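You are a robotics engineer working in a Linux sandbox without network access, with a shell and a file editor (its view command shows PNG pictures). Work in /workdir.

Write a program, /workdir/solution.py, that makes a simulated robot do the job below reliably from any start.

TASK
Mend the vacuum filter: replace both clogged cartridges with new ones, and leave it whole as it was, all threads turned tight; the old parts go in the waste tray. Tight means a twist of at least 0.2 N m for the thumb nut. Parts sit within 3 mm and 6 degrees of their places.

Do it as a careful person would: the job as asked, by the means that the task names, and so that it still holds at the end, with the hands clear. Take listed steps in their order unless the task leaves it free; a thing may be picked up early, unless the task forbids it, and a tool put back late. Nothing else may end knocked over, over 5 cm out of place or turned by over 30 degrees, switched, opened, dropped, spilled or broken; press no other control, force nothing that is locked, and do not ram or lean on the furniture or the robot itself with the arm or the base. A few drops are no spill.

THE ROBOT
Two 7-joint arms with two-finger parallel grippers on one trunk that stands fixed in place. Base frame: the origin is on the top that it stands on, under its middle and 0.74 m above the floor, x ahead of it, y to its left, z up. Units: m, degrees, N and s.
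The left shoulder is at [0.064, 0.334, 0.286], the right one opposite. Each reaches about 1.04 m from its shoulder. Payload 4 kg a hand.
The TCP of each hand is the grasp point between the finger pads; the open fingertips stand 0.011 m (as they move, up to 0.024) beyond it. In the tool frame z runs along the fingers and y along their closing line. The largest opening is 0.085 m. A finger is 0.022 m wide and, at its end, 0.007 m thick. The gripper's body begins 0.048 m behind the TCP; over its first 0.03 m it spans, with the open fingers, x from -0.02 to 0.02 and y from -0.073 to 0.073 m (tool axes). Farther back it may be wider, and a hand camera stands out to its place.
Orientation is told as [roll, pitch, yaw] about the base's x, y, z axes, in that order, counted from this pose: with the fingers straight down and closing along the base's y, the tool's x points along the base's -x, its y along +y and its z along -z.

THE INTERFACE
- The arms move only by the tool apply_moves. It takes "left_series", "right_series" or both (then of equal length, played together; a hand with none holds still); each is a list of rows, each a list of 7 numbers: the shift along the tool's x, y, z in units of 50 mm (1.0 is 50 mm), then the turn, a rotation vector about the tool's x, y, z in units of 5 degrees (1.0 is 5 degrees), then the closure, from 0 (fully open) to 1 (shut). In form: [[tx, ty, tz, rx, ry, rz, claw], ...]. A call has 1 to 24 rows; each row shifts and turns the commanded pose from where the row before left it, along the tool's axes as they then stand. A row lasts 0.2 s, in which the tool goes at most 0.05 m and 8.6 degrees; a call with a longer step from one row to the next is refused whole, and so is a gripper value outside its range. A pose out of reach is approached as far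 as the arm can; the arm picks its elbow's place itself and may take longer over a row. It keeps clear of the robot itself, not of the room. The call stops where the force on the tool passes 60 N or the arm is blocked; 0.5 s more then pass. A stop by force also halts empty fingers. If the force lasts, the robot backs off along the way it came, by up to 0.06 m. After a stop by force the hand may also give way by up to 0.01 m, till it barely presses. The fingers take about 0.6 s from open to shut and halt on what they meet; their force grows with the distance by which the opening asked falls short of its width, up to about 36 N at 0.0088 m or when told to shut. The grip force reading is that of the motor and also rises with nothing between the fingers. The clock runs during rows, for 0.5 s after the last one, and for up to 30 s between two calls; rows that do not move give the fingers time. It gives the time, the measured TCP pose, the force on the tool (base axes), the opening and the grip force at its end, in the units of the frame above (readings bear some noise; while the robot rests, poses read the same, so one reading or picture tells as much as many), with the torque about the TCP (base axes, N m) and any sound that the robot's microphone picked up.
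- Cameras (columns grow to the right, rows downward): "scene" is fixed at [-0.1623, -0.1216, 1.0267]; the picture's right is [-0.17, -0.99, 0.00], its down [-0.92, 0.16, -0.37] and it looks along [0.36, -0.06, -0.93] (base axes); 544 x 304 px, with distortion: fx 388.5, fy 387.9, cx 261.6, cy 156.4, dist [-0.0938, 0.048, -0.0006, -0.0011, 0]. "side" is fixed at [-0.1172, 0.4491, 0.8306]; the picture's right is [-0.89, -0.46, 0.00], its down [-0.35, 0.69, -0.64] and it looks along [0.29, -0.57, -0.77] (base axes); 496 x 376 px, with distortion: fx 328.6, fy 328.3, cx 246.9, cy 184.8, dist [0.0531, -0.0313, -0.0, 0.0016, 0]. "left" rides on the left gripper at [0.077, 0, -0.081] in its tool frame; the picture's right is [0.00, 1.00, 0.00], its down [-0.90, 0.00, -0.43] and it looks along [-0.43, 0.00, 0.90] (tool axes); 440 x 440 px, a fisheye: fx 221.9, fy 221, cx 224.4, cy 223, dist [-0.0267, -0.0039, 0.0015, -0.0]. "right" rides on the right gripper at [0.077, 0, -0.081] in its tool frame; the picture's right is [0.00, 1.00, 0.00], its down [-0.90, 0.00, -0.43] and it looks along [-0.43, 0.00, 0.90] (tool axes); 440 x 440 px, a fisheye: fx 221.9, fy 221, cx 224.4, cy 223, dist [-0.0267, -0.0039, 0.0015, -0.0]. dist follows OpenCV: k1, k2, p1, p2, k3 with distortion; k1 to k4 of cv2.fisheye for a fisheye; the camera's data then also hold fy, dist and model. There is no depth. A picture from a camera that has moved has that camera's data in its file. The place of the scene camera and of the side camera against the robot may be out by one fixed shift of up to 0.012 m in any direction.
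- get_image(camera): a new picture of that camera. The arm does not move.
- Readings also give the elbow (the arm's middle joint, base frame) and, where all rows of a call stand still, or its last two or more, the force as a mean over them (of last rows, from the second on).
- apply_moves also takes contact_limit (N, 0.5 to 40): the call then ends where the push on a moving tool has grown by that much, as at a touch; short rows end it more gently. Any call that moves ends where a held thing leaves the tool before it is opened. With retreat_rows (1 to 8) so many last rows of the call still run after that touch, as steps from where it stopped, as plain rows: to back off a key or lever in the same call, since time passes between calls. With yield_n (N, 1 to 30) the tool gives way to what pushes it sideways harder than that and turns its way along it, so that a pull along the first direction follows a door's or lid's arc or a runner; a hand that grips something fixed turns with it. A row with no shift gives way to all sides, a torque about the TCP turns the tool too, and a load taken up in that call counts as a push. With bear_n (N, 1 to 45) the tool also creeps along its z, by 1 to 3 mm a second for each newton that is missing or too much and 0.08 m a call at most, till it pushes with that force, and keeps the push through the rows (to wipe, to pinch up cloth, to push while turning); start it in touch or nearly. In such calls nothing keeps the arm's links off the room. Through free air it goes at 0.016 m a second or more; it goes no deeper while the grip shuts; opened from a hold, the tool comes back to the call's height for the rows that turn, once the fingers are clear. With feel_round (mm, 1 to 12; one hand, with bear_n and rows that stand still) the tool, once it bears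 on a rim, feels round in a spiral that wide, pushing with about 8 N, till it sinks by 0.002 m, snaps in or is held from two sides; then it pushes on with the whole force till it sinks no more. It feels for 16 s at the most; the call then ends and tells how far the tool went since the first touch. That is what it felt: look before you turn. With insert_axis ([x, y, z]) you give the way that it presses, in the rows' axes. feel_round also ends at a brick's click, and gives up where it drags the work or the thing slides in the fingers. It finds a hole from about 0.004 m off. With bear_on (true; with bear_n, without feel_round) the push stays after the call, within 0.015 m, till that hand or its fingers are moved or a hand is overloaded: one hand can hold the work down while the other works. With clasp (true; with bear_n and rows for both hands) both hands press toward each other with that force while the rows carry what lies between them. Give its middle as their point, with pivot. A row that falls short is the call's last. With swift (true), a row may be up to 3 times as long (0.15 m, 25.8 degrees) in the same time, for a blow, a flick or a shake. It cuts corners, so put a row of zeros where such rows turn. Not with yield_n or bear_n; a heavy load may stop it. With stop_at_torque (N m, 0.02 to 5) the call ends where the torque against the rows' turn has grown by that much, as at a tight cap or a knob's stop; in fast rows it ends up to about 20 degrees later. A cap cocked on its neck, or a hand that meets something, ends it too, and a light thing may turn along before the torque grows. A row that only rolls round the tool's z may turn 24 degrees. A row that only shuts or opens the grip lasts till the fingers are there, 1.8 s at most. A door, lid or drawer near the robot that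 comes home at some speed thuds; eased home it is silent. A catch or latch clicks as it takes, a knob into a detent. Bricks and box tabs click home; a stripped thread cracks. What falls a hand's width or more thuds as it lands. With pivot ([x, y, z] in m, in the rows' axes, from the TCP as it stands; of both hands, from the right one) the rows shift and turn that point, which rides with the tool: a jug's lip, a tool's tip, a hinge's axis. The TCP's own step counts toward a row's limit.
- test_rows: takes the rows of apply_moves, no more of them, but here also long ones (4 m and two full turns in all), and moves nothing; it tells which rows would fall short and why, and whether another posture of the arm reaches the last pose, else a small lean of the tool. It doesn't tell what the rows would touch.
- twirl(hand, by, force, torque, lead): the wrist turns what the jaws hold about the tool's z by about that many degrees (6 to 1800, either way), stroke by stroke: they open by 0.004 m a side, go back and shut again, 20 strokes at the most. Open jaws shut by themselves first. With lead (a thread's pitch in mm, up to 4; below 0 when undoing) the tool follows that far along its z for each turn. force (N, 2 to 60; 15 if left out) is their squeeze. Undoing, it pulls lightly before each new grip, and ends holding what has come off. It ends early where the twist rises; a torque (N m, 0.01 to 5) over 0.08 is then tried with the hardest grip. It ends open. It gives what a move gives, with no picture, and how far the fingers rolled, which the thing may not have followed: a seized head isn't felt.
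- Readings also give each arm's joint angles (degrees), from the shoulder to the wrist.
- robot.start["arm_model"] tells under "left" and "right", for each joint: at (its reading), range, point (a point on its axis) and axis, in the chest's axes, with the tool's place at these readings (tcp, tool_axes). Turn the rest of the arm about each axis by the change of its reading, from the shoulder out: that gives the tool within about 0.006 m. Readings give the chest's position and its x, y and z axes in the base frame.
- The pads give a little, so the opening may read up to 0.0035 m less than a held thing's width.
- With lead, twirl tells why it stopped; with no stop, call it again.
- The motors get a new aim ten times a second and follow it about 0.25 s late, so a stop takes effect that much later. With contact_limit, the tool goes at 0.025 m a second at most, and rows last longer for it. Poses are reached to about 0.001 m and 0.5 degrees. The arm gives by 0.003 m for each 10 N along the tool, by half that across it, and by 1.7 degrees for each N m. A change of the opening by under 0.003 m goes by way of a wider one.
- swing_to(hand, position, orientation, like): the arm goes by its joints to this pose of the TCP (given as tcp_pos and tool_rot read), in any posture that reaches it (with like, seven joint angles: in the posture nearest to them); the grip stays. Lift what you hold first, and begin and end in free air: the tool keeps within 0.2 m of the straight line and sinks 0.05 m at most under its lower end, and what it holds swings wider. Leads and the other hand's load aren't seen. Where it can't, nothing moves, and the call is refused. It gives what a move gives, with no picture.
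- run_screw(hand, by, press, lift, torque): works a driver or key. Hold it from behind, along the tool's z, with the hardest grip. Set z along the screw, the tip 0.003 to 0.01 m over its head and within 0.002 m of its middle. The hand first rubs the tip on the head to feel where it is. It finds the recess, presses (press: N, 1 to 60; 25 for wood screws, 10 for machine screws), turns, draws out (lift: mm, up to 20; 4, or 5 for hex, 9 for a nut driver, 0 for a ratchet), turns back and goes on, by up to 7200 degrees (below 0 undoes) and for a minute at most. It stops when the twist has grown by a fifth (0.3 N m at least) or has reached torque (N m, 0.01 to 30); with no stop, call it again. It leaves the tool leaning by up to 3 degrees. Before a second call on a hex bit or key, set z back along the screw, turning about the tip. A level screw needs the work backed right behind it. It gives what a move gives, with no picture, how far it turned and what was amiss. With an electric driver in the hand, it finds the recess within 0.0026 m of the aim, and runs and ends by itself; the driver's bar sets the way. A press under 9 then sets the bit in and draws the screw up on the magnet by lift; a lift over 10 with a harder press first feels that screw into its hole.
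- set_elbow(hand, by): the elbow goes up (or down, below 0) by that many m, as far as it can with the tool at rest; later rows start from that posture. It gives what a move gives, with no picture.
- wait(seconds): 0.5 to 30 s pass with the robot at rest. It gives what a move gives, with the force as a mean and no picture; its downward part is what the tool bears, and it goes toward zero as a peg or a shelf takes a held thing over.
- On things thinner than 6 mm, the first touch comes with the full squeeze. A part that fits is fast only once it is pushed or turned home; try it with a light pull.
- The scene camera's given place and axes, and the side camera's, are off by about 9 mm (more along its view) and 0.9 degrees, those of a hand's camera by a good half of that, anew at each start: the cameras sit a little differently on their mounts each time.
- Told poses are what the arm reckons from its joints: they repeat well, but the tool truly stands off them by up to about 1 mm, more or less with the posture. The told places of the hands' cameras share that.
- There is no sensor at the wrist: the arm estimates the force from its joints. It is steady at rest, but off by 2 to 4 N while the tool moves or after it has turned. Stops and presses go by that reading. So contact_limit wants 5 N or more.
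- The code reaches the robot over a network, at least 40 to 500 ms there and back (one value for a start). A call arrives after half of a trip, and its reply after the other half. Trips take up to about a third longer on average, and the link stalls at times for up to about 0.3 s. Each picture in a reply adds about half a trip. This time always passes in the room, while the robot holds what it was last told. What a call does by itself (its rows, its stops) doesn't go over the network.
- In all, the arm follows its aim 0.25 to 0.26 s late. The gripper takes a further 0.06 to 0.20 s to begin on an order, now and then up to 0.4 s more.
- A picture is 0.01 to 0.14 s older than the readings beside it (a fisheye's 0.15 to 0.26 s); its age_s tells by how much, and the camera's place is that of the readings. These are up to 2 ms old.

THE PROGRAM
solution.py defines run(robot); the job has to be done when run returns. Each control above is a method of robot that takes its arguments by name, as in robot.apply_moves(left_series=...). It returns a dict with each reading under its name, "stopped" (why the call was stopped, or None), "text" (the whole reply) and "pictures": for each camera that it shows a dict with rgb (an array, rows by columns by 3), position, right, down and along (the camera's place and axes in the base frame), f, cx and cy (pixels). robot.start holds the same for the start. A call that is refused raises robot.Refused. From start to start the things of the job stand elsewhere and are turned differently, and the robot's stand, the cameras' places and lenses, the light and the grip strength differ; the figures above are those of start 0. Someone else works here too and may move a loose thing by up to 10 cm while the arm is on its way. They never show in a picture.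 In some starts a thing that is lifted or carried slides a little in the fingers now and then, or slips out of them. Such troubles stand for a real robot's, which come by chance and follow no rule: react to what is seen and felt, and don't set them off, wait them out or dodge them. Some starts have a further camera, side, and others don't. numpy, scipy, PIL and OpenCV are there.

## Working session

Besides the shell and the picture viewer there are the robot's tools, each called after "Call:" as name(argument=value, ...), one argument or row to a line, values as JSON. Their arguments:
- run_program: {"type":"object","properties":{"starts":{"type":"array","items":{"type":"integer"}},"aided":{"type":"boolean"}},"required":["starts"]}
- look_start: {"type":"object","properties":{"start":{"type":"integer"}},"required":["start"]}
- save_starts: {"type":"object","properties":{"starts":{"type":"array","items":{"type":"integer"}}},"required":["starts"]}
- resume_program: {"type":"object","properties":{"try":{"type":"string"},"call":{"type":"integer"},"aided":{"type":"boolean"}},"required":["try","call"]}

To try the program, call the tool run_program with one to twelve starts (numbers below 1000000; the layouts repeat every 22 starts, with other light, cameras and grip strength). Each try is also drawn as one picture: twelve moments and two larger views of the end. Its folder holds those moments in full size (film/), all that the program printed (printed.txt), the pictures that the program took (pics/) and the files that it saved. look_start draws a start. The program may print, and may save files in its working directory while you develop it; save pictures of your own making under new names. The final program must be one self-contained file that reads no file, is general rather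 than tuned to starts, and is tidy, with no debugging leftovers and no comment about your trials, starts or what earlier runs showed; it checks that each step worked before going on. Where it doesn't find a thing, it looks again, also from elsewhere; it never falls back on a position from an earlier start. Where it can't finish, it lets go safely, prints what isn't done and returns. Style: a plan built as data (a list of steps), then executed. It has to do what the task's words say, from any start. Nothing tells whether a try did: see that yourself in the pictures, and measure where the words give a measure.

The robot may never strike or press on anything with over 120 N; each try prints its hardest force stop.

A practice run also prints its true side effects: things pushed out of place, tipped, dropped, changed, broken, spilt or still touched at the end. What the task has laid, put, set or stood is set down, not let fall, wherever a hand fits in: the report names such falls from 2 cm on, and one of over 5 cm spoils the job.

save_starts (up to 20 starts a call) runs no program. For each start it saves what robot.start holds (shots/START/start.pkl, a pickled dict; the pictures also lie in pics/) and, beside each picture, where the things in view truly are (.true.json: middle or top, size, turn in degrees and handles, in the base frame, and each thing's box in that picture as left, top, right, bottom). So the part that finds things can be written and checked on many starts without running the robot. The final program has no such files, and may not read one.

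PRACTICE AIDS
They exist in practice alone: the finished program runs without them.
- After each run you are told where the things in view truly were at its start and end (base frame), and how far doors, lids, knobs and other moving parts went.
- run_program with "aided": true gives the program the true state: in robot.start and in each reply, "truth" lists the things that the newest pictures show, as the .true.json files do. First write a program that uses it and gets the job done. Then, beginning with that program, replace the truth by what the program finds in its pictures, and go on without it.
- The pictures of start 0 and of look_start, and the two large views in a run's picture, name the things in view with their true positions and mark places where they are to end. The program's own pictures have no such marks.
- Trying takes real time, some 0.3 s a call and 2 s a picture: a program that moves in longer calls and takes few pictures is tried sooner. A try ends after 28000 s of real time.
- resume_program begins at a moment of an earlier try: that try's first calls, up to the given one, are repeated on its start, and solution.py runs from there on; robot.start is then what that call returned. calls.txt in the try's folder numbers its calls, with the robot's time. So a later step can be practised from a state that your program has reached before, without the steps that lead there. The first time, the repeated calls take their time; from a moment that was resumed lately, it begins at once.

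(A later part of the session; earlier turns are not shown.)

```bash
cd /workdir && cat src/p2* src/p3*
```

```text
# ---------------------------------------------------------------- vision

Fit = namedtuple("Fit", "pose match seen")

SLIDE_AND_TURN = np.array([[*X * 0.02, 0, 0, 0], [*Y * 0.02, 0, 0, 0], [0, 0, 0, *Z * 10]])
ANY_WAY = np.diag([0.02, 0.02, 0.02, 10, 10, 10])
TILE = 0.1
MOUNT_DOUBT = np.array([0.005, 0.005, 0.005, 0.5, 0.5, 0.5])


def hull_from(eye, points):
    """The corner points on the outline of a convex piece as seen from eye, in their order."""
    rays = unit(points - eye)
    ahead = unit(rays.mean(0))
    right = unit(np.cross(ahead, X if abs(ahead[0]) < 0.7 else Y))
    plane = rays @ np.c_[right, np.cross(ahead, right)] / np.maximum(rays @ ahead, 0.05)[:, None]
    return points[cv2.convexHull(plane.astype(np.float32), returnPoints=False)[:, 0]]


def along(hull, spacing):
    """Evenly spaced points of a closed outline, and its direction at each."""
    sides = np.roll(hull, -1, 0) - hull
    ends = np.cumsum(length(sides))
    count = max(16, int(ends[-1] / spacing))
    at = (np.arange(count) + 0.5) * ends[-1] / count
    side = np.searchsorted(ends, at)
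    direction = unit(sides[side])
    return hull[side] + sides[side] - direction * (ends[side] - at)[:, None], direction


def behind(eye, hull, points, margin):
    """Which points are seen inside the outline, or within margin (radians) of it."""
    inward = unit(np.cross(hull - eye, np.roll(hull, -1, 0) - eye))
    return (unit(points - eye) @ inward.T).min(1) > -margin


def gripper_pieces(opening):
    """The gripper as its own camera sees it, in the tool frame."""
    half, tip = opening / 2, tip_reach(opening)
    finger = [np.vstack([corners((-0.011, 0.011), (half, half + 0.008), [tip]),
                         corners((-0.011, 0.011), (half, half + 0.018), [tip - 0.025, tip - 0.045])]),
              np.vstack([corners((-0.02, 0.02), (half + 0.002, half + 0.034), [tip - 0.04, tip - 0.055]),
                         corners((-0.02, 0.02), (0.006, 0.075), [-0.085])])]
    return finger + [points * [1, -1, 1] for points in finger] + [corners((-0.02, 0.03), (-0.04, 0.04), (-0.06, -0.11))]


class View:
    """One picture of a hand's camera. mount is how far that camera sits off its told place,
    or None while that isn't known."""

    def __init__(self, picture, tool, opening, mount):
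        self.picture, self.tool, self.calibrated = picture, tool, mount is not None
        self.hidden = [tool(points) for points in gripper_pieces(opening)]
        r, g, b = cv2.split(cv2.GaussianBlur(picture["rgb"].astype(np.float32), (0, 0), 0.7))
        self.light = 0.6 * r + 0.4 * g
        self.shades = {"light": 0.4 * r + 0.6 * g, "dark": -self.light, "line": -self.light,
                       "red": r - 2.5 * g + 1.5 * b}
        self.set_mount(mount if self.calibrated else np.zeros(6))

    def set_mount(self, mount):
        self.mount, self.camera = mount, self.camera_at(mount)
        self.eye = self.camera.p
        clear = np.zeros(self.light.shape, np.uint8)
        cv2.circle(clear, (round(self.picture["cx"]), round(self.picture["cy"])), round(1.03 * self.picture["f"]), 1, -1)
        for points in self.hidden:
            outline = [self.project(along(hull_from(self.eye, points), 0.003)[0]).round().astype(np.int32)]
            cv2.fillPoly(clear, outline, 0)
            cv2.polylines(clear, outline, True, 0, 7 if mount.any() else 24)
        self.clear = clear.astype(np.float32)

    def without(self, hidden):
        """The same view, blind where these convex sets of points show."""
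        view = copy.copy(self)
        view.hidden = self.hidden + [np.minimum(points, [np.inf, np.inf, self.eye[2] - 0.005]) for points in hidden]
        view.set_mount(self.mount)
        return view

    def camera_at(self, mount):
        told = Pose(self.picture["position"], np.c_[self.picture["right"], self.picture["down"], self.picture["along"]])
        return told * Pose().nudged(mount)

    def project(self, points, camera=None):
        camera = camera or self.camera
        q = (points - camera.p) @ camera.R
        off = np.hypot(q[..., 0], q[..., 1]) + 1e-12
        angle = np.arctan2(off, q[..., 2])
        scale = angle * np.polyval([*self.picture["dist"][3::-1], 1], np.minimum(angle, 1.6) ** 2) / off
        return q[..., :2] * scale[..., None] * [self.picture["f"], self.picture["fy"]] + [self.picture["cx"], self.picture["cy"]]

    @staticmethod
    def sample(image, pixels):
        grid = np.atleast_3d(pixels.T).T.astype(np.float32)
        return cv2.remap(image, grid[..., 0], grid[..., 1], cv2.INTER_LINEAR).reshape(pixels.shape[:-1])

    def shows(self, pixels):
        return self.sample(self.clear, pixels) > 0.99

    def outline(self, model, pose, spacing=0.014):
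        """For each piece of a model: its shade, and those points of its outline that the other
        pieces leave free, with their pixels and outward normals."""
        eye = pose.inverse()(self.eye)
        hulls = [hull_from(eye, piece.points) for piece in model]
        middles = pose([piece.points.mean(0) for piece in model])
        front = middles[:, 2] - 0.02 * length(middles - self.eye)
        for n, piece in enumerate(model):
            if not piece.shade:
                continue
            points, direction = along(hulls[n], spacing * (1 + (piece.shade == "line")) * length(middles[n] - self.eye))
            free = np.ones(len(points), bool)
            for k, other in enumerate(model):
                alike = other.shade == piece.shade
                if k != n and other.shade != "line" and (alike or front[k] > front[n]):
                    free &= ~behind(eye, hulls[k], points, 0.004 if alike else 0.015)
            if free.any():
                pixels = self.project(pose(points[free]))
                tangents = unit(self.project(pose(points[free] + 1e-4 * direction[free])) - pixels)
                yield piece.shade, points[free], pixels, tangents[:, ::-1] * [1, -1]

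    def contrast(self, shade, pixels, normals, width=1.0):
        """How clearly an edge of this shade runs through each pixel; nan where that can't be seen."""
        image = self.shades[shade]
        across = normals * (width + (shade == "line"))
        inner, outer = self.sample(image, pixels - across), self.sample(image, pixels + across)
        drop = 1.5 * (self.sample(image, pixels) - np.maximum(inner, outer)) if shade == "line" else inner - outer
        shown = self.shows(pixels - across) & self.shows(pixels + across)
        return np.where(shown, drop, np.nan), self.sample(self.light, pixels) + 25

    def edges(self, model, pose, reach):
        """For the visible outline of a model: its points, the nearest fitting edge within reach
        pixels of each, the outward normals and the contrasts; and the share that is in the picture."""
        steps = np.arange(-reach - 0.5, reach + 0.51, 0.5)
        found, expected = [], 0
        for shade, points, pixels, normals in self.outline(model, pose):
            expected += len(points)
            shown = self.shows(pixels + 2 * normals) & self.shows(pixels - 2 * normals)
            if not shown.any():
                continue
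            points, pixels, normals = points[shown], pixels[shown], normals[shown]
            drop, light = self.contrast(shade, pixels[:, None] + steps[:, None] * normals[:, None], normals[:, None])
            drop, each = np.nan_to_num(drop), np.arange(len(points))
            best = 1 + (drop * (1 - 0.4 * (steps / reach) ** 2))[:, 1:-1].argmax(1)
            before, peak, after = (drop[each, best + k] for k in (-1, 0, 1))
            shift = steps[best] + np.clip(0.25 * (after - before) / (2 * peak - before - after + 1e-6), -0.5, 0.5)
            found.append((points, pixels + shift[:, None] * normals, normals, peak / light[each, best]))
        if not found:
            return np.zeros((0, 3)), np.zeros((0, 2)), np.zeros((0, 2)), np.zeros(0), 0.0
        columns = [np.concatenate(column) for column in zip(*found)]
        return (*columns, len(columns[0]) / expected)


def fit(views, model, pose, freedom, reaches=(5, 3, 2), fit_mount=False):
    """Move a model, by the rows of freedom, till its outline lies on the edges in the views.
    With fit_mount the camera's seat is fitted too, and the views are left with it."""
    count, swell, match, seen = len(freedom), 0.0, 0.0, 0.0
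    mount = views[0].mount.copy()
    total = np.r_[np.zeros(count + 1), mount / MOUNT_DOUBT if fit_mount else []]
    for reach in reaches:
        edges = [view.edges(model, pose, reach) for view in views]
        contrast = np.concatenate([edge[3] for edge in edges])
        if len(contrast) < 8:
            return Fit(pose, 0.0, 0.0)

        def misses(step):
            moved = pose.nudged(step[:count] @ freedom)
            cameras = [view.camera_at(mount + step[-6:] * MOUNT_DOUBT) if fit_mount else None for view in views]
            return np.concatenate([((view.project(moved(points), camera) - pixels) * normals).sum(1)
                                   for view, camera, (points, pixels, normals, _, _) in zip(views, cameras, edges)]
                                  ) + swell + 0.05 * step[count]

        step = np.zeros(len(total))
        miss = misses(step)
        slopes = np.column_stack([(misses(probe * 1e-3) - miss) * 1e3 for probe in np.eye(len(total))])
        trust = np.clip((contrast - 0.04) / 0.12, 0, 1)
        for scale in np.linspace(0.7 * reach, 0.15 * reach + 0.2, 6):
            weighted = slopes.T * (4 * trust / (1 + ((miss + slopes @ step) / scale) ** 2) ** 2)
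            step = -np.linalg.solve(weighted @ slopes + np.eye(len(total)), weighted @ miss + total)
        total += step
        pose, swell = pose.nudged(step[:count] @ freedom), swell + 0.05 * step[count]
        if fit_mount:
            mount = mount + step[-6:] * MOUNT_DOUBT
            for view in views:
                view.set_mount(mount)
        match = np.mean(trust * np.clip(2 - abs(miss + slopes @ step) / 0.7, 0, 1))
        seen = np.mean([edge[4] for edge in edges])
    return Fit(pose, match, seen)


def scan(view, bare, model, attitudes, tiles, count=4):
    """The likeliest few poses of a model that rests in one of the attitudes on one of the tiles,
    at a place which the view bare shows."""
    guesses = []
    for tile in tiles:
        shifts = grid((-TILE / 2, TILE / 2), (-TILE / 2, TILE / 2), 0.011 * length(tile - view.eye))
        shifts = shifts[bare.shows(view.project(tile + shifts))]
        if not len(shifts):
            continue
        for attitude in attitudes:
            pose, votes = attitude.shifted(tile), []
            for shade, points, pixels, normals in view.outline(model, pose, 0.05):
                slopes = np.array([view.project(pose(points) + 1e-3 * axis) - pixels for axis in (X, Y)]) * 1e3
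                moved = (pixels + np.tensordot(shifts[:, :2], slopes, 1)).astype(np.float32)
                drop, light = view.contrast(shade, moved, normals.astype(np.float32), 2.0)
                votes.append(np.nan_to_num(np.clip(drop / light / 0.3, -0.3, 1)))
            if votes:
                score = np.hstack(votes).mean(1)
                guesses.append((score.max(), pose.shifted(shifts[score.argmax()])))
    return [pose for _, pose in sorted(guesses, key=lambda guess: -guess[0])[:count]]


# ---------------------------------------------------------------- reach and clearance

POST = [rod((0, 0, 0), (0, 0, 0.09), 0.052),
        Solid(Pose((-0.015, 0, 0.095)), (0.172, 0.058, 0.04), 0.01),
        rod((-0.008, 0, 0.1), (-0.17, 0, 0.76), 0.022),
        Solid(Pose((-0.12, 0, 0.82)), (0.14, 0.16, 0.14))]
SELF_GAP = 0.008
BLOCKED = 100.0
WAITING_BEARING = 100
SIGHT = 0.56


def tool_axes(heading, lean=0.0):
    """Fingers down, with the camera toward heading; a lean above 0 tips the fingers toward it."""
    heading, lean = np.broadcast_arrays(np.radians(heading), np.radians(lean))
    out = np.stack([np.cos(heading), np.sin(heading), 0 * heading], -1)
    c, s = np.cos(lean)[..., None], np.sin(lean)[..., None]
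    return np.stack([c * out + s * Z, np.cross(out, Z), s * out - c * Z], -1)


def heading_and_lean(R):
    out = unit(np.cross(Z, R[..., 1]))
    return bearing(out), np.degrees(np.arctan2((R[..., 2] * out).sum(-1), -R[..., 2, 2]))


def hand_balls(opening):
    """Balls (x, y, z, radius) that fill the fingers, gripper, cameras and wrist, in the tool frame."""
    half, tip = opening / 2, tip_reach(opening)
    side = np.array([[-0.006, half + 0.004, tip - 0.005, 0.005], [0.006, half + 0.004, tip - 0.005, 0.005],
                     [0, half + 0.008, tip - 0.02, 0.012], [0, half + 0.012, tip - 0.036, 0.015],
                     [0, half + 0.018, tip - 0.054, 0.02], [0, 0.034 + 0.45 * half, -0.063, 0.024],
                     [0.052, 0.024, -0.155, 0.026]])
    middle = [[0, 0, -0.085, 0.038], [0, 0, -0.125, 0.042], [0, 0, -0.165, 0.044], [0, 0, -0.205, 0.042],
              [0, 0, -0.245, 0.042], [0, 0, -0.3, 0.058], [0.08, 0, -0.088, 0.024]]
    return np.vstack([side, side * [1, -1, 1, 1], middle])


def carried(p, R, balls):
    """The middles of the balls at each of many tool poses."""
    return p[..., None, :] + np.einsum("...ij,kj->...ki", R, balls[:, :3])


def gap(solids, centres, radii):
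    """The least room between the solids and each set of balls."""
    return np.min([(solid.distance(centres) - radii).min(-1) for solid in solids], 0)


def in_sight(p, R, cells, feet):
    """For many tool poses: which cells the hand's camera sees past its fingers and the arms' columns."""
    eyes = p + R @ [0.077, 0, -0.081]
    rays = cells - eyes[:, None]
    ways = unit(rays) @ R
    seen = (ways @ [-0.43, 0, 0.9] > 0.64) & (ways[..., 0] > -0.5 * ways[..., 2]) & (length(rays) < SIGHT)
    for foot in feet:
        to_foot = (foot - eyes)[:, None, :2]
        share = np.clip((to_foot * rays[..., :2]).sum(-1) / length(rays[..., :2]) ** 2, 0, 1)
        seen &= length(share[..., None] * rays[..., :2] - to_foot) > 0.07
    return seen


class Linkage:
    """The geometry of one arm, from the model that the robot gives."""

    def __init__(self, model, chest):
        self.at, self.axes = np.array(model["at"]), unit(np.array(model["axis"]))
        self.points = np.array(model["point"]) + chest
        self.limits = np.array(model["range"])[:, 1]
        self.foot = self.points[0] * [1, 1, 0]
        self.shoulder = self.foot + Z * self.points[1, 2]
        self.upper, self.fore, self.hand = length(np.diff([*self.points[1::2], model["tcp"] + chest], axis=0))
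        self.roll_sign = -np.sign(self.axes[6] @ np.array(model["tool_axes"])[:, 2])
        self.wrist_sign = np.sign(self.axes[4] @ (self.points[5] - self.points[3]))
        aside = np.sign(self.foot[1]) * WAITING_BEARING
        self.waiting_pose = Pose(self.foot + 0.36 * tool_axes(aside)[:, 0] + 0.37 * Z, tool_axes(aside))
        self.waiting_angles = self.angles(self.waiting_pose)

    def solids(self, angles):
        """The arm as the other one has to keep clear of it."""
        moved, points, axes = Pose(), [], []
        for point, axis, change in zip(self.points, self.axes, np.array(angles) - self.at):
            points.append(moved(point))
            axes.append(moved.R @ axis)
            moved = moved * Pose(point, turn(axis, change)) * Pose(-point)
        shoulder, elbow, wrist = points[1::2]
        return [self.column(), rod(shoulder - 0.068 * axes[1], shoulder + 0.068 * axes[1], 0.05),
                rod(shoulder, elbow, 0.058), rod(elbow - 0.068 * axes[3], elbow + 0.068 * axes[3], 0.05),
                rod(elbow, wrist, 0.055), rod(wrist, wrist + (self.hand + 0.03) * unit(points[6] - wrist), 0.1)]

    def column(self):
        return rod(self.foot, self.shoulder + 0.046 * Z, 0.048)

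    def posture(self, p, R):
        """For many tool poses, with the elbow up: the elbows, the wrists and the degrees to spare
        at the tightest joint."""
        wrist = p - self.hand * R[..., 2]
        span, toward = length(wrist - self.shoulder), unit(wrist - self.shoulder)
        bend = (span ** 2 - self.upper ** 2 - self.fore ** 2) / (2 * self.upper * self.fore)
        bend = np.degrees(np.arccos(np.clip(bend, -1, 1)))
        forward = np.clip((self.upper ** 2 - self.fore ** 2 + span ** 2) / (2 * span), 0, self.upper)[..., None]
        elbow = self.shoulder + forward * toward + np.sqrt(self.upper ** 2 - forward ** 2) * unit(Z - toward * toward[..., 2:])
        nod = angle_between(wrist - elbow, R[..., 2])
        roll = bearing(np.einsum("...i,...ij->...j", wrist - elbow, R))
        aside = length((wrist - self.shoulder)[..., :2])
        spare = [self.limits[0] - 30 - abs(bearing(toward)), self.limits[3] - bend, bend - 18, (aside - 0.15) * 200,
                 self.limits[5] - nod, nod - 15, self.limits[6] - 15 - abs(roll)]
        return elbow, wrist, np.min(spare, 0)

    def angles(self, pose):
        """The joint angles that reach a tool pose with the elbow up."""
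        elbow, wrist, _ = self.posture(pose.p, pose.R)
        around = bearing(wrist - self.foot)
        out = tool_axes(around)[:, 0]
        upper, fore = (np.degrees(np.arctan2(link @ out, link[2])) for link in (elbow - self.shoulder, wrist - elbow))
        hand = (turn(Z, around) @ turn(Y, fore)).T @ pose.R @ turn(Z, 180)
        wrist_angles = Rotation.from_matrix(hand).as_euler("ZYZ", degrees=True) * [self.wrist_sign, 1, -self.roll_sign]
        return np.r_[around * np.sign(self.axes[0, 2]), upper, 0, fore - upper, wrist_angles]

    def strain(self, p, R, balls, things, robot, margin):
        """How cramped many tool poses are: 0 with room to spare, BLOCKED or more out of reach or touching."""
        elbow, wrist, spare = self.posture(p, R)
        share = np.linspace(0, 1, 6)[:, None]
        links = np.concatenate([elbow[..., None, :] + share * (end - elbow)[..., None, :]
                                for end in (wrist, self.shoulder)], -2)
        hand = carried(p, R, balls)
        gaps = ([gap([solid], hand, balls[:, 3] + 0.003) for solid in things]
                + [gap([solid], hand, balls[:, 3] + margin) for solid in robot + [self.column()]]
                + [gap(things + robot, links, 0.06 + margin)])
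        want = np.maximum(1 - np.array([*np.array(gaps) / 0.025, (spare - 2) / 15]), 0)
        return (want ** 2).sum(0) + np.where(want.max(0) > 1, BLOCKED * want.max(0), 0)

    def way(self, start, goal, roll, inner, rise, haste):
        """Tool poses from start to goal. The wrist goes straight, but no nearer than inner to the arm's
        foot, and higher by rise. The hand turns early or late, by haste, and so that the last joint,
        which reads roll, does not pass its stop."""
        ends, rests = [], []
        for pose in (start, goal):
            heading, lean = heading_and_lean(pose.R)
            wrist = pose.p - self.hand * pose.R[:, 2] - self.foot
            ends.append([length(wrist[:2]), bearing(wrist), pose.p[2], wrap(heading - bearing(wrist)), lean])
            rests.append(Rotation.from_matrix(tool_axes(heading, lean).T @ pose.R).as_rotvec())
        radius, around, height, twist, lean = np.array(ends).T
        twist[0] = roll * self.roll_sign + wrap(twist[0] - roll * self.roll_sign)

        def between(pair, share):
            return pair[0] + np.multiply.outer(share, pair[1] - pair[0])

        def arch(share):
            return np.minimum(2.5 * np.sin(np.pi * share), 1)

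        fine, swing = np.linspace(0, 1, 200), np.radians(np.clip(abs(around[1] - around[0]), 1, 150))
        straight = radius.prod() * np.sin(swing) / (radius[0] * np.sin(fine * swing) + radius[1] * np.sin((1 - fine) * swing))
        least = np.minimum(straight, inner)
        track = np.maximum(straight, least + arch(fine) * (inner - least))[:, None] * tool_axes(between(around, fine))[..., 0]
        gone = np.r_[0, np.cumsum(length(np.diff(track, axis=0)) + 1e-5)]
        share = np.linspace(0, 1, 33)
        track = np.column_stack([np.interp(share * gone[-1], gone, column) for column in track.T])
        R = tool_axes(bearing(track) + between(twist, share ** haste), between(lean, share ** haste))
        R = R @ Rotation.from_rotvec(between(rests, share)).as_matrix()
        p = self.foot + track + self.hand * R[..., 2]
        p[:, 2] = between(height, share) + rise * arch(share)
        return p, R


def stations(p, R, stride, swing):
    """Evenly spaced poses along a way, at most stride apart and turned by swing; the first is its start."""
    turns = Rotation.from_matrix(R)
    steps = (turns[:-1].inv() * turns[1:]).as_rotvec(degrees=True)
    effort = np.r_[0, np.cumsum(np.maximum(length(np.diff(p, axis=0)) / stride, length(steps) / swing) + 1e-6)]
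    at = np.interp(np.linspace(0, effort[-1], int(np.ceil(effort[-1])) + 1), effort, np.arange(len(p)))
    index = np.minimum(at.astype(int), len(p) - 2)
    return [Pose(p[i] + share * (p[i + 1] - p[i]), R[i] @ turn(steps[i], share)) for i, share in zip(index, at - index)]


def rows_along(p, R, claw, stride):
    """Rows for apply_moves that follow the poses."""
    poses = stations(p, R, stride, 8.4)
    moves = [a.inverse() * b for a, b in zip(poses, poses[1:])]
    return [np.r_[move.p / 0.05, Rotation.from_matrix(move.R).as_rotvec(degrees=True) / 5, claw].tolist() for move in moves]
```

```bash
cd /workdir && cat src/p4* src/p5*
```

```text
# ---------------------------------------------------------------- the arms

WIDE_OPEN = 0.085
GRIP_SLACK = 0.006
TOUCH = 6.0
NOTCH = 5


class Mishap(Exception):
    """Something went otherwise than meant; the step may be tried again from where things stand."""


class Refusal(Mishap):
    """The robot refused a call, and nothing moved."""


class Arm:
    """One arm's controls. load is the thing in its fingers."""

    def __init__(self, robot, side, readings):
        self.robot, self.side, self.readings = robot, side, readings
        self.linkage = Linkage(robot.start["arm_model"][side], np.array(robot.start["chest position"]))
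        self.claw, self.mount, self.load = 0.0, None, None

    def read(self, name):
        return np.array(self.readings[f"{self.side}_{name}"])

    @property
    def pose(self):
        return Pose(self.read("tcp_pos"), Rotation.from_euler("xyz", self.read("tool_rot"), degrees=True).as_matrix() @ FINGERS_DOWN)

    def call(self, control, **arguments):
        try:
            reply = getattr(self.robot, control)(**arguments)
        except self.robot.Refused as refusal:
            raise Refusal(f"{control} was refused: {refusal}") from refusal
        self.readings.update(reply)
        if self.load and self.read("opening") < self.load.width - GRIP_SLACK:
            thing = self.let_go()
            thing.lose(missed=False)
            raise Mishap(f"{thing.name} slipped out of the fingers")
        return reply

    def play(self, rows, **limits):
        """Run the rows; tell whether one of the limits ended them."""
        for first in range(0, len(rows), 24):
            stopped = self.call("apply_moves", **{f"{self.side}_series": rows[first:first + 24]}, **limits)["stopped"]
            if stopped and not limits:
                raise Mishap(f"the {self.side} arm was stopped: {stopped}")
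            if stopped:
                return True
        return False

    def still(self, count=1):
        return [[0.0] * 6 + [self.claw]] * count

    def line(self, goal, stride=0.03, **limits):
        here = self.pose
        return self.play(rows_along(np.array([here.p, goal.p]), np.array([here.R, goal.R]), self.claw, stride), **limits)

    def swing(self, goal):
        """Go to a near pose by the joints, which keeps the elbow up; or straight, if that is refused."""
        orientation = Rotation.from_matrix(goal.R @ FINGERS_DOWN).as_euler("xyz", degrees=True)
        try:
            stopped = self.call("swing_to", hand=self.side, position=goal.p.tolist(), orientation=orientation.tolist(),
                                like=self.linkage.angles(goal).tolist())["stopped"]
        except Refusal:
            stopped = self.line(goal)
        if stopped:
            raise Mishap(f"the {self.side} arm was stopped: {stopped}")

    def roll(self, by, lead=0.0):
        """Turn the hand clockwise about its own axis, and follow a thread of that lead."""
        count = int(np.ceil(abs(by) / 22))
        self.play([[0, 0, by / count / 360 * lead / 0.05, 0, 0, by / count / 5, self.claw] for _ in range(count)])

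    def settle(self, goal):
        """Go straight to goal, then halve what error is left: the joints overshoot in tiny steps."""
        if length(goal.p - self.pose.p) > 0.0015 or angle_between(goal.R.T, self.pose.R.T).max() > 1:
            self.line(goal, 0.012 if self.load else 0.03)
        for _ in range(3):
            here = self.pose
            error = np.r_[goal.p - here.p, Rotation.from_matrix(goal.R @ here.R.T).as_rotvec(degrees=True)]
            if length(error[:3]) > 0.0005 or length(error[3:]) > 0.4:
                self.line(here.nudged(error / 2))

    def feel_down(self, height, stride):
        """Go straight down to a height; tell whether something is in the way. The force reading is
        rough, so a touch counts only when it is felt twice at one place."""
        touch = None
        for _ in range(8):
            if not self.line(self.pose.at_height(height), stride, contact_limit=TOUCH):
                return False
            if touch is not None and abs(self.pose.p[2] - touch) < 0.0006:
                break
            touch = self.pose.p[2]
        return True

    def feel_round(self):
        """Let the held part find its seat, from where it touches."""
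        self.play(self.still(5), bear_n=8, feel_round=4)

    def open_to(self, opening):
        self.claw = float(np.clip(1 - opening / WIDE_OPEN, 0, 1))
        self.play(self.still(2))

    def take_up(self, thing):
        """Shut the fingers on a thing, which they centre between them."""
        self.open_to(0.0)
        if abs(self.read("opening") - thing.width) > GRIP_SLACK:
            self.open_to(thing.gape)
            thing.lose()
            raise Mishap(f"the fingers did not find {thing.name}")
        thing.put(thing.pose, self)
        thing.local.p[1] = 0.0
        self.load, thing.berth, thing.misses = thing, 0, []

    def let_go(self, bearer=None):
        thing, self.load = self.load, None
        thing.put(thing.pose, bearer)
        return thing

    def twirl(self, by, **settings):
        """Turn a nut; tell how far the fingers rolled, and why they stopped if they did."""
        reply = self.call("twirl", hand=self.side, by=by, lead=float(np.sign(by)) * 1000 * PITCH, **settings)
        self.claw = float(1 - self.read("opening") / WIDE_OPEN)
        return reply["fingers rolled"], reply["stopped"] or ""

    def notch(self):
        """Turn the hand a little clockwise; tell the torque against that."""
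        self.roll(NOTCH)
        return self.call("wait", seconds=0.5)[f"{self.side}_ft_torque"][2]

    def snap(self):
        self.call("wait", seconds=0.5)
        picture = self.call("get_image", camera=self.side)["pictures"][self.side]
        return View(dict(picture, side=self.side), self.pose, self.read("opening"), self.mount)


# ---------------------------------------------------------------- what is known of the bench

AREA = ((-0.1, 0.5), (-0.6, 0.6))
GOOD_MATCH, FAIR_MATCH = 0.55, 0.3
MOVED = 0.008
FINGER_ROOM = 0.022

# Spots on a bearer (None for the bench), and what speaks against each.
Places = namedtuple("Places", "bearer spots cost")


class Thing:
    """A thing and where it is. local is its pose on what bears it: a thing, an arm or the bench (None).
    It is lost while its place isn't known, fallen while it may lie any way up, slid while it may sit
    askew in the fingers, and settled once it has been put down and checked. gape is how wide the
    fingers open for it, berth how much it matters to keep other things away from it, and misses
    are the places where it was sought in vain."""

    def __init__(self, name, kind, slot):
        self.name, self.kind, self.slot = name, kind, slot
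        self.round, self.width, self.height = len(kind.yaws) == 1, kind.size[1], kind.size[2]
        self.on, self.local = None, None
        self.lost, self.fallen, self.slid, self.settled = True, False, False, False
        self.gape, self.berth, self.misses = self.width + FINGER_ROOM, 2 * (kind is FRESH), []

    def put(self, pose, on=None):
        self.on, self.local = on, on.pose.inverse() * pose if on else pose
        self.lost = False

    def lose(self, missed=True):
        """Note that it has left the place where it was thought to be."""
        self.put(self.pose)
        self.lost, self.fallen, self.settled = True, bool(self.slot), False
        if missed and self.fallen:
            self.misses.append(self.middle)

    @property
    def pose(self):
        return self.on.pose * self.local if self.on else self.local

    @property
    def middle(self):
        return self.pose(self.height / 2 * Z)

    def solids(self):
        return [solid.moved(self.pose) for solid in self.kind.body]

    def levels(self):
        """The heights of its lowest and highest points."""
        heights = np.vstack([solid.points() for solid in self.solids()])[:, 2]
        return heights.min(), heights.max()

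    def balls(self, grip):
        """Balls that fill it, in the frame of a tool that holds it at the pose grip."""
        if self.round:
            middles, radius = corners([0], [0], (self.height / 4, self.height * 3 / 4)), np.hypot(self.width / 2, self.height / 4)
        else:
            middles, radius = corners(np.linspace(-0.46, 0.46, 12) * self.kind.size[0], [0], [self.height / 2]), 0.64 * self.width
        return np.c_[grip(middles), np.full(len(middles), radius)]

    def twins(self, pose):
        """A pose, and the one turned end for end if that is the same for this thing."""
        if self.kind in (NUT, BOWL):
            return [pose]
        return [pose, pose * (Pose(self.height * Z, turn(Y, 180)) if self.round else flat(0, 0, 180))]

    def rests(self):
        """The ways in which it may be resting."""
        return [Rest(0, self.kind.outline, 0), *self.kind.rests * self.fallen]

    def rest_at(self, pose):
        return min([*self.rests(), *self.kind.rests], key=lambda rest: abs(rest.tilt - pose.tilt))

    def attitudes(self, rest):
        """Its poses when it rests in that way, with its middle over the origin."""
        if not rest.tilt:
            return [flat(0, 0, yaw) for yaw in self.kind.yaws]
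        tipped = Pose(R=turn(Y, rest.tilt)) * Pose(-self.height / 2 * Z)
        if rest.tilt == 180:
            return [tipped.shifted(self.height / 2 * Z)]
        return [flat(0, 0, yaw, self.width / 2) * tipped for yaw in range(0, 360, 15)]


class Bench:
    def __init__(self, stand):
        self.things = {name: Thing(name, *entry) for name, entry in INVENTORY.items()}
        self.manifold, self.leaflet, self.tray = (self.things[name] for name in ("manifold", "leaflet", "tray"))
        self.stand, self.wall = stand, 0.42
        for thing in self.things.values():
            if thing.slot and thing.kind is not FRESH:
                self.seat(thing)

    def seat(self, thing, height=None):
        thing.on, thing.local, thing.lost = self.manifold, Pose([thing.slot.x, 0, height or thing.slot.home]), False

    def others(self, but=None):
        """The things that stand at known places."""
        return [thing for thing in self.things.values() if thing is not but and not thing.lost
                and not isinstance(thing.on, Arm) and not (thing.on and thing.on.lost)]

    def solids(self, but=None):
        return [solid for thing in self.others(but) for solid in thing.solids()]

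    def room(self):
        """The bench top, and the bounds to keep within: the wall behind the leaflet, and more
        distance from it beside the bench, where no camera has checked."""
        return [Solid(Pose(-Z), (4, 4, 2)), Solid(Pose((self.wall + 1) * X), (2, 4, 4)), Solid(Pose(-1.3 * X), (2, 4, 4)),
                *(Solid(Pose([max(self.wall - 0.065, 0.385) + 1, side * 1.4, 0]), (2, 2, 4)) for side in ENDS)]

    def top(self):
        """The space over the part of the bench that lies between the arms' feet and the wall."""
        return standing((self.wall - 0.04, 0.68, 0.2), x=self.wall / 2 - 0.02)

    def model(self, thing, pose):
        """A thing's outline; the manifold's includes its nuts and yoke, and is hidden by its cartridges."""
        riders = [part for part in self.things.values() if part.on is thing is self.manifold and part.kind is not BOWL]
        return thing.rest_at(pose).outline + [
            Piece(part.local(piece.points), piece.shade if part.kind in (NUT, YOKE) else None) for part in riders
            for piece in (part.kind.outline if part.kind is not FRESH else CLOGGED.outline)]

    def blockers(self, thing):
        """The solids of other things that may hide a thing; the bowls are clear."""
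        return [solid for other in self.others(thing) if other.kind is not BOWL and not other.on is thing is self.manifold
                for solid in other.solids()]

    def bare(self, view, thing):
        """The view, where it shows the bare bench or the thing."""
        return view.without([solid.points() for solid in self.stand + self.blockers(thing)])

    def lookalikes(self, thing):
        """The pieces of other things that could be taken for a thing."""
        return [other.pose(piece.points) for other in self.others(thing) if not other.on is thing is self.manifold
                for piece in other.kind.outline if piece.shade == thing.kind.outline[-1].shade]

    def single_out(self, view, thing, pose=None):
        """The view without what could hide a thing, were it at pose, or be taken for it."""
        if not pose and (thing.on is self.manifold or isinstance(thing.on, Arm)):
            return view.without([solid.points() for solid in POST[:3]])
        targets = (pose or thing.pose)(corners(*np.outer(thing.kind.size[:2], (-0.4, 0, 0.4)), [min(thing.height / 2, 0.03)]))
        rays = targets + np.arange(0.01, 0.3, 0.004)[:, None, None] * unit(view.eye - targets)
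        in_front = [solid for solid in self.blockers(thing) if solid.distance(rays).min() < 0.002]
        return view.without(self.lookalikes(thing) + [solid.points() for solid in self.stand + in_front])

    def measure(self, view, thing):
        return fit([self.single_out(view, thing)], self.model(thing, thing.pose), thing.pose, SLIDE_AND_TURN)

    def guesses(self, view, thing, within):
        """Likely poses of a thing on the bench; after a fall also on the manifold."""
        tiles = grid(*AREA, TILE)
        tiles = tiles[length(tiles - view.eye) < 0.68]
        if thing.local:
            tiles = tiles[length((tiles - thing.middle)[:, :2]) < within + 0.7 * TILE]
        grounds, guesses = [(self.bare(view, thing), tiles)], []
        if thing.fallen:
            guesses += [thing.pose] * (not thing.lost)
            grounds.append((view, self.manifold.pose(corners((-0.06, 0, 0.06), [0], [0.03]))))
        plain = view.without(self.lookalikes(thing))
        for (bare, tiles), rest in itertools.product(grounds, thing.rests()):
            attitudes = thing.attitudes(rest)
            guesses += scan(plain, bare, [piece for piece in self.model(thing, attitudes[0]) if piece.shade], attitudes, tiles)
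        return guesses

    def candidates(self, view, thing, within):
        """Fits of a thing to what a view shows within some distance of where it was."""
        propped = thing.fallen and not thing.round
        freedom, reaches = (ANY_WAY, (14, 10, 8, 6, 4, 3, 2)) if propped else (SLIDE_AND_TURN, (6, 4, 3, 2))
        for guess in self.guesses(view, thing, within):
            found = fit([self.single_out(view, thing, guess)], self.model(thing, guess), guess, freedom, reaches, not view.calibrated)
            middle = found.pose(thing.height / 2 * Z)
            near = not thing.local or length((middle - thing.middle)[:2]) < within
            if near and found.seen > 0.5 and all(length(middle - miss) > 0.012 for miss in thing.misses):
                yield found

    def detect(self, view, thing, within=np.inf, least=GOOD_MATCH):
        """Search a view for a thing; note its place if it shows."""
        fits = [found for found in self.candidates(view, thing, within) if found.match * min(found.seen / 0.8, 1) > least]
        if not fits:
            return False
        pose = max(fits, key=lambda found: found.match * found.seen + thing.rest_at(found.pose).bonus).pose
        if thing.local:
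            pose = max(thing.twins(pose), key=lambda twin: twin.R[:, 2 * thing.round] @ thing.pose.R[:, 2 * thing.round])
        in_tray = thing.slot and not self.tray.lost and standing(TRAY.size).moved(self.tray.pose).distance(pose(thing.height / 2 * Z)) < 0.005
        thing.put(*((pose.shifted(TRAY_FLOOR * Z), self.tray) if in_tray else (pose,)))
        return True

    def notice(self, view):
        """Follow any thing that the view shows to have been moved; tell which."""
        moved = []
        for thing in self.others():
            distance = length(thing.middle - view.eye)
            if thing.on or distance > 0.5:
                continue
            before, found, blur = thing.pose, self.measure(view, thing), max(MOVED, 0.04 * distance)
            gone = found.seen > 0.6 and (found.match < FAIR_MATCH or length(found.pose.p - before.p) > blur)
            if gone and self.detect(view, thing, 0.12, max(GOOD_MATCH, found.match - 0.02)) and length(thing.pose.p - before.p) > blur:
                moved.append(thing.name)
        return moved

    def sight(self, view, thing):
        """Take a thing's exact place from a close view of it."""
        middle, axis, found = thing.middle, thing.pose.R[:, 2], self.measure(view, thing)
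        if found.seen < 0.15:
            return
        doubtful = thing.fallen or found.match < GOOD_MATCH
        if not (doubtful and any(self.detect(view, thing, within) for within in (0.03, 0.12))):
            if found.match < FAIR_MATCH:
                thing.lose()
                raise Mishap(f"{thing.name} is not where it was")
            thing.put(found.pose, thing.on)
        if length(thing.middle - middle) > MOVED or angle_between(thing.pose.R[:, 2], axis) > 25:
            raise Mishap(f"{thing.name} has been moved")

    def in_hand(self, view, thing):
        """Where a view shows a held thing, if it is at the height that it should have."""
        ahead = np.cross(Z, view.tool.R[:, 1])
        freedom = np.array([[*ahead * 0.02, 0, 0, 0]]) if thing.round else SLIDE_AND_TURN
        return fit([self.single_out(view, thing)], thing.kind.outline, thing.pose, freedom, (12, 8, 5, 3, 2))

    def places(self, thing, bearer):
        """Where the foot of a thing could go on a bearer."""
        if bearer is self.manifold:
            return Places(bearer, bearer.pose([[thing.slot.x, 0, thing.slot.home]]), np.zeros(1))
        if bearer is self.tray:
            return Places(bearer, bearer.pose(corners((-0.04, 0.04), (-0.018, 0, 0.018), [TRAY_FLOOR])), np.zeros(6))
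        spots = grid((0.02, self.wall - 0.06), (-0.32, 0.32), 0.016)
        taken = self.stand + self.solids(thing) + [standing(TRAY.size).moved(self.tray.pose)]
        spots = spots[gap(taken, spots[:, None] + 0.01 * Z, 0) > thing.width / 2 + 0.008]
        crowding = sum(other.berth * np.maximum(1 - length(spots - other.middle) / 0.2, 0) for other in self.others(thing))
        return Places(None, spots, 3 * length(spots - thing.middle * [1, 1, 0]) + crowding)
```

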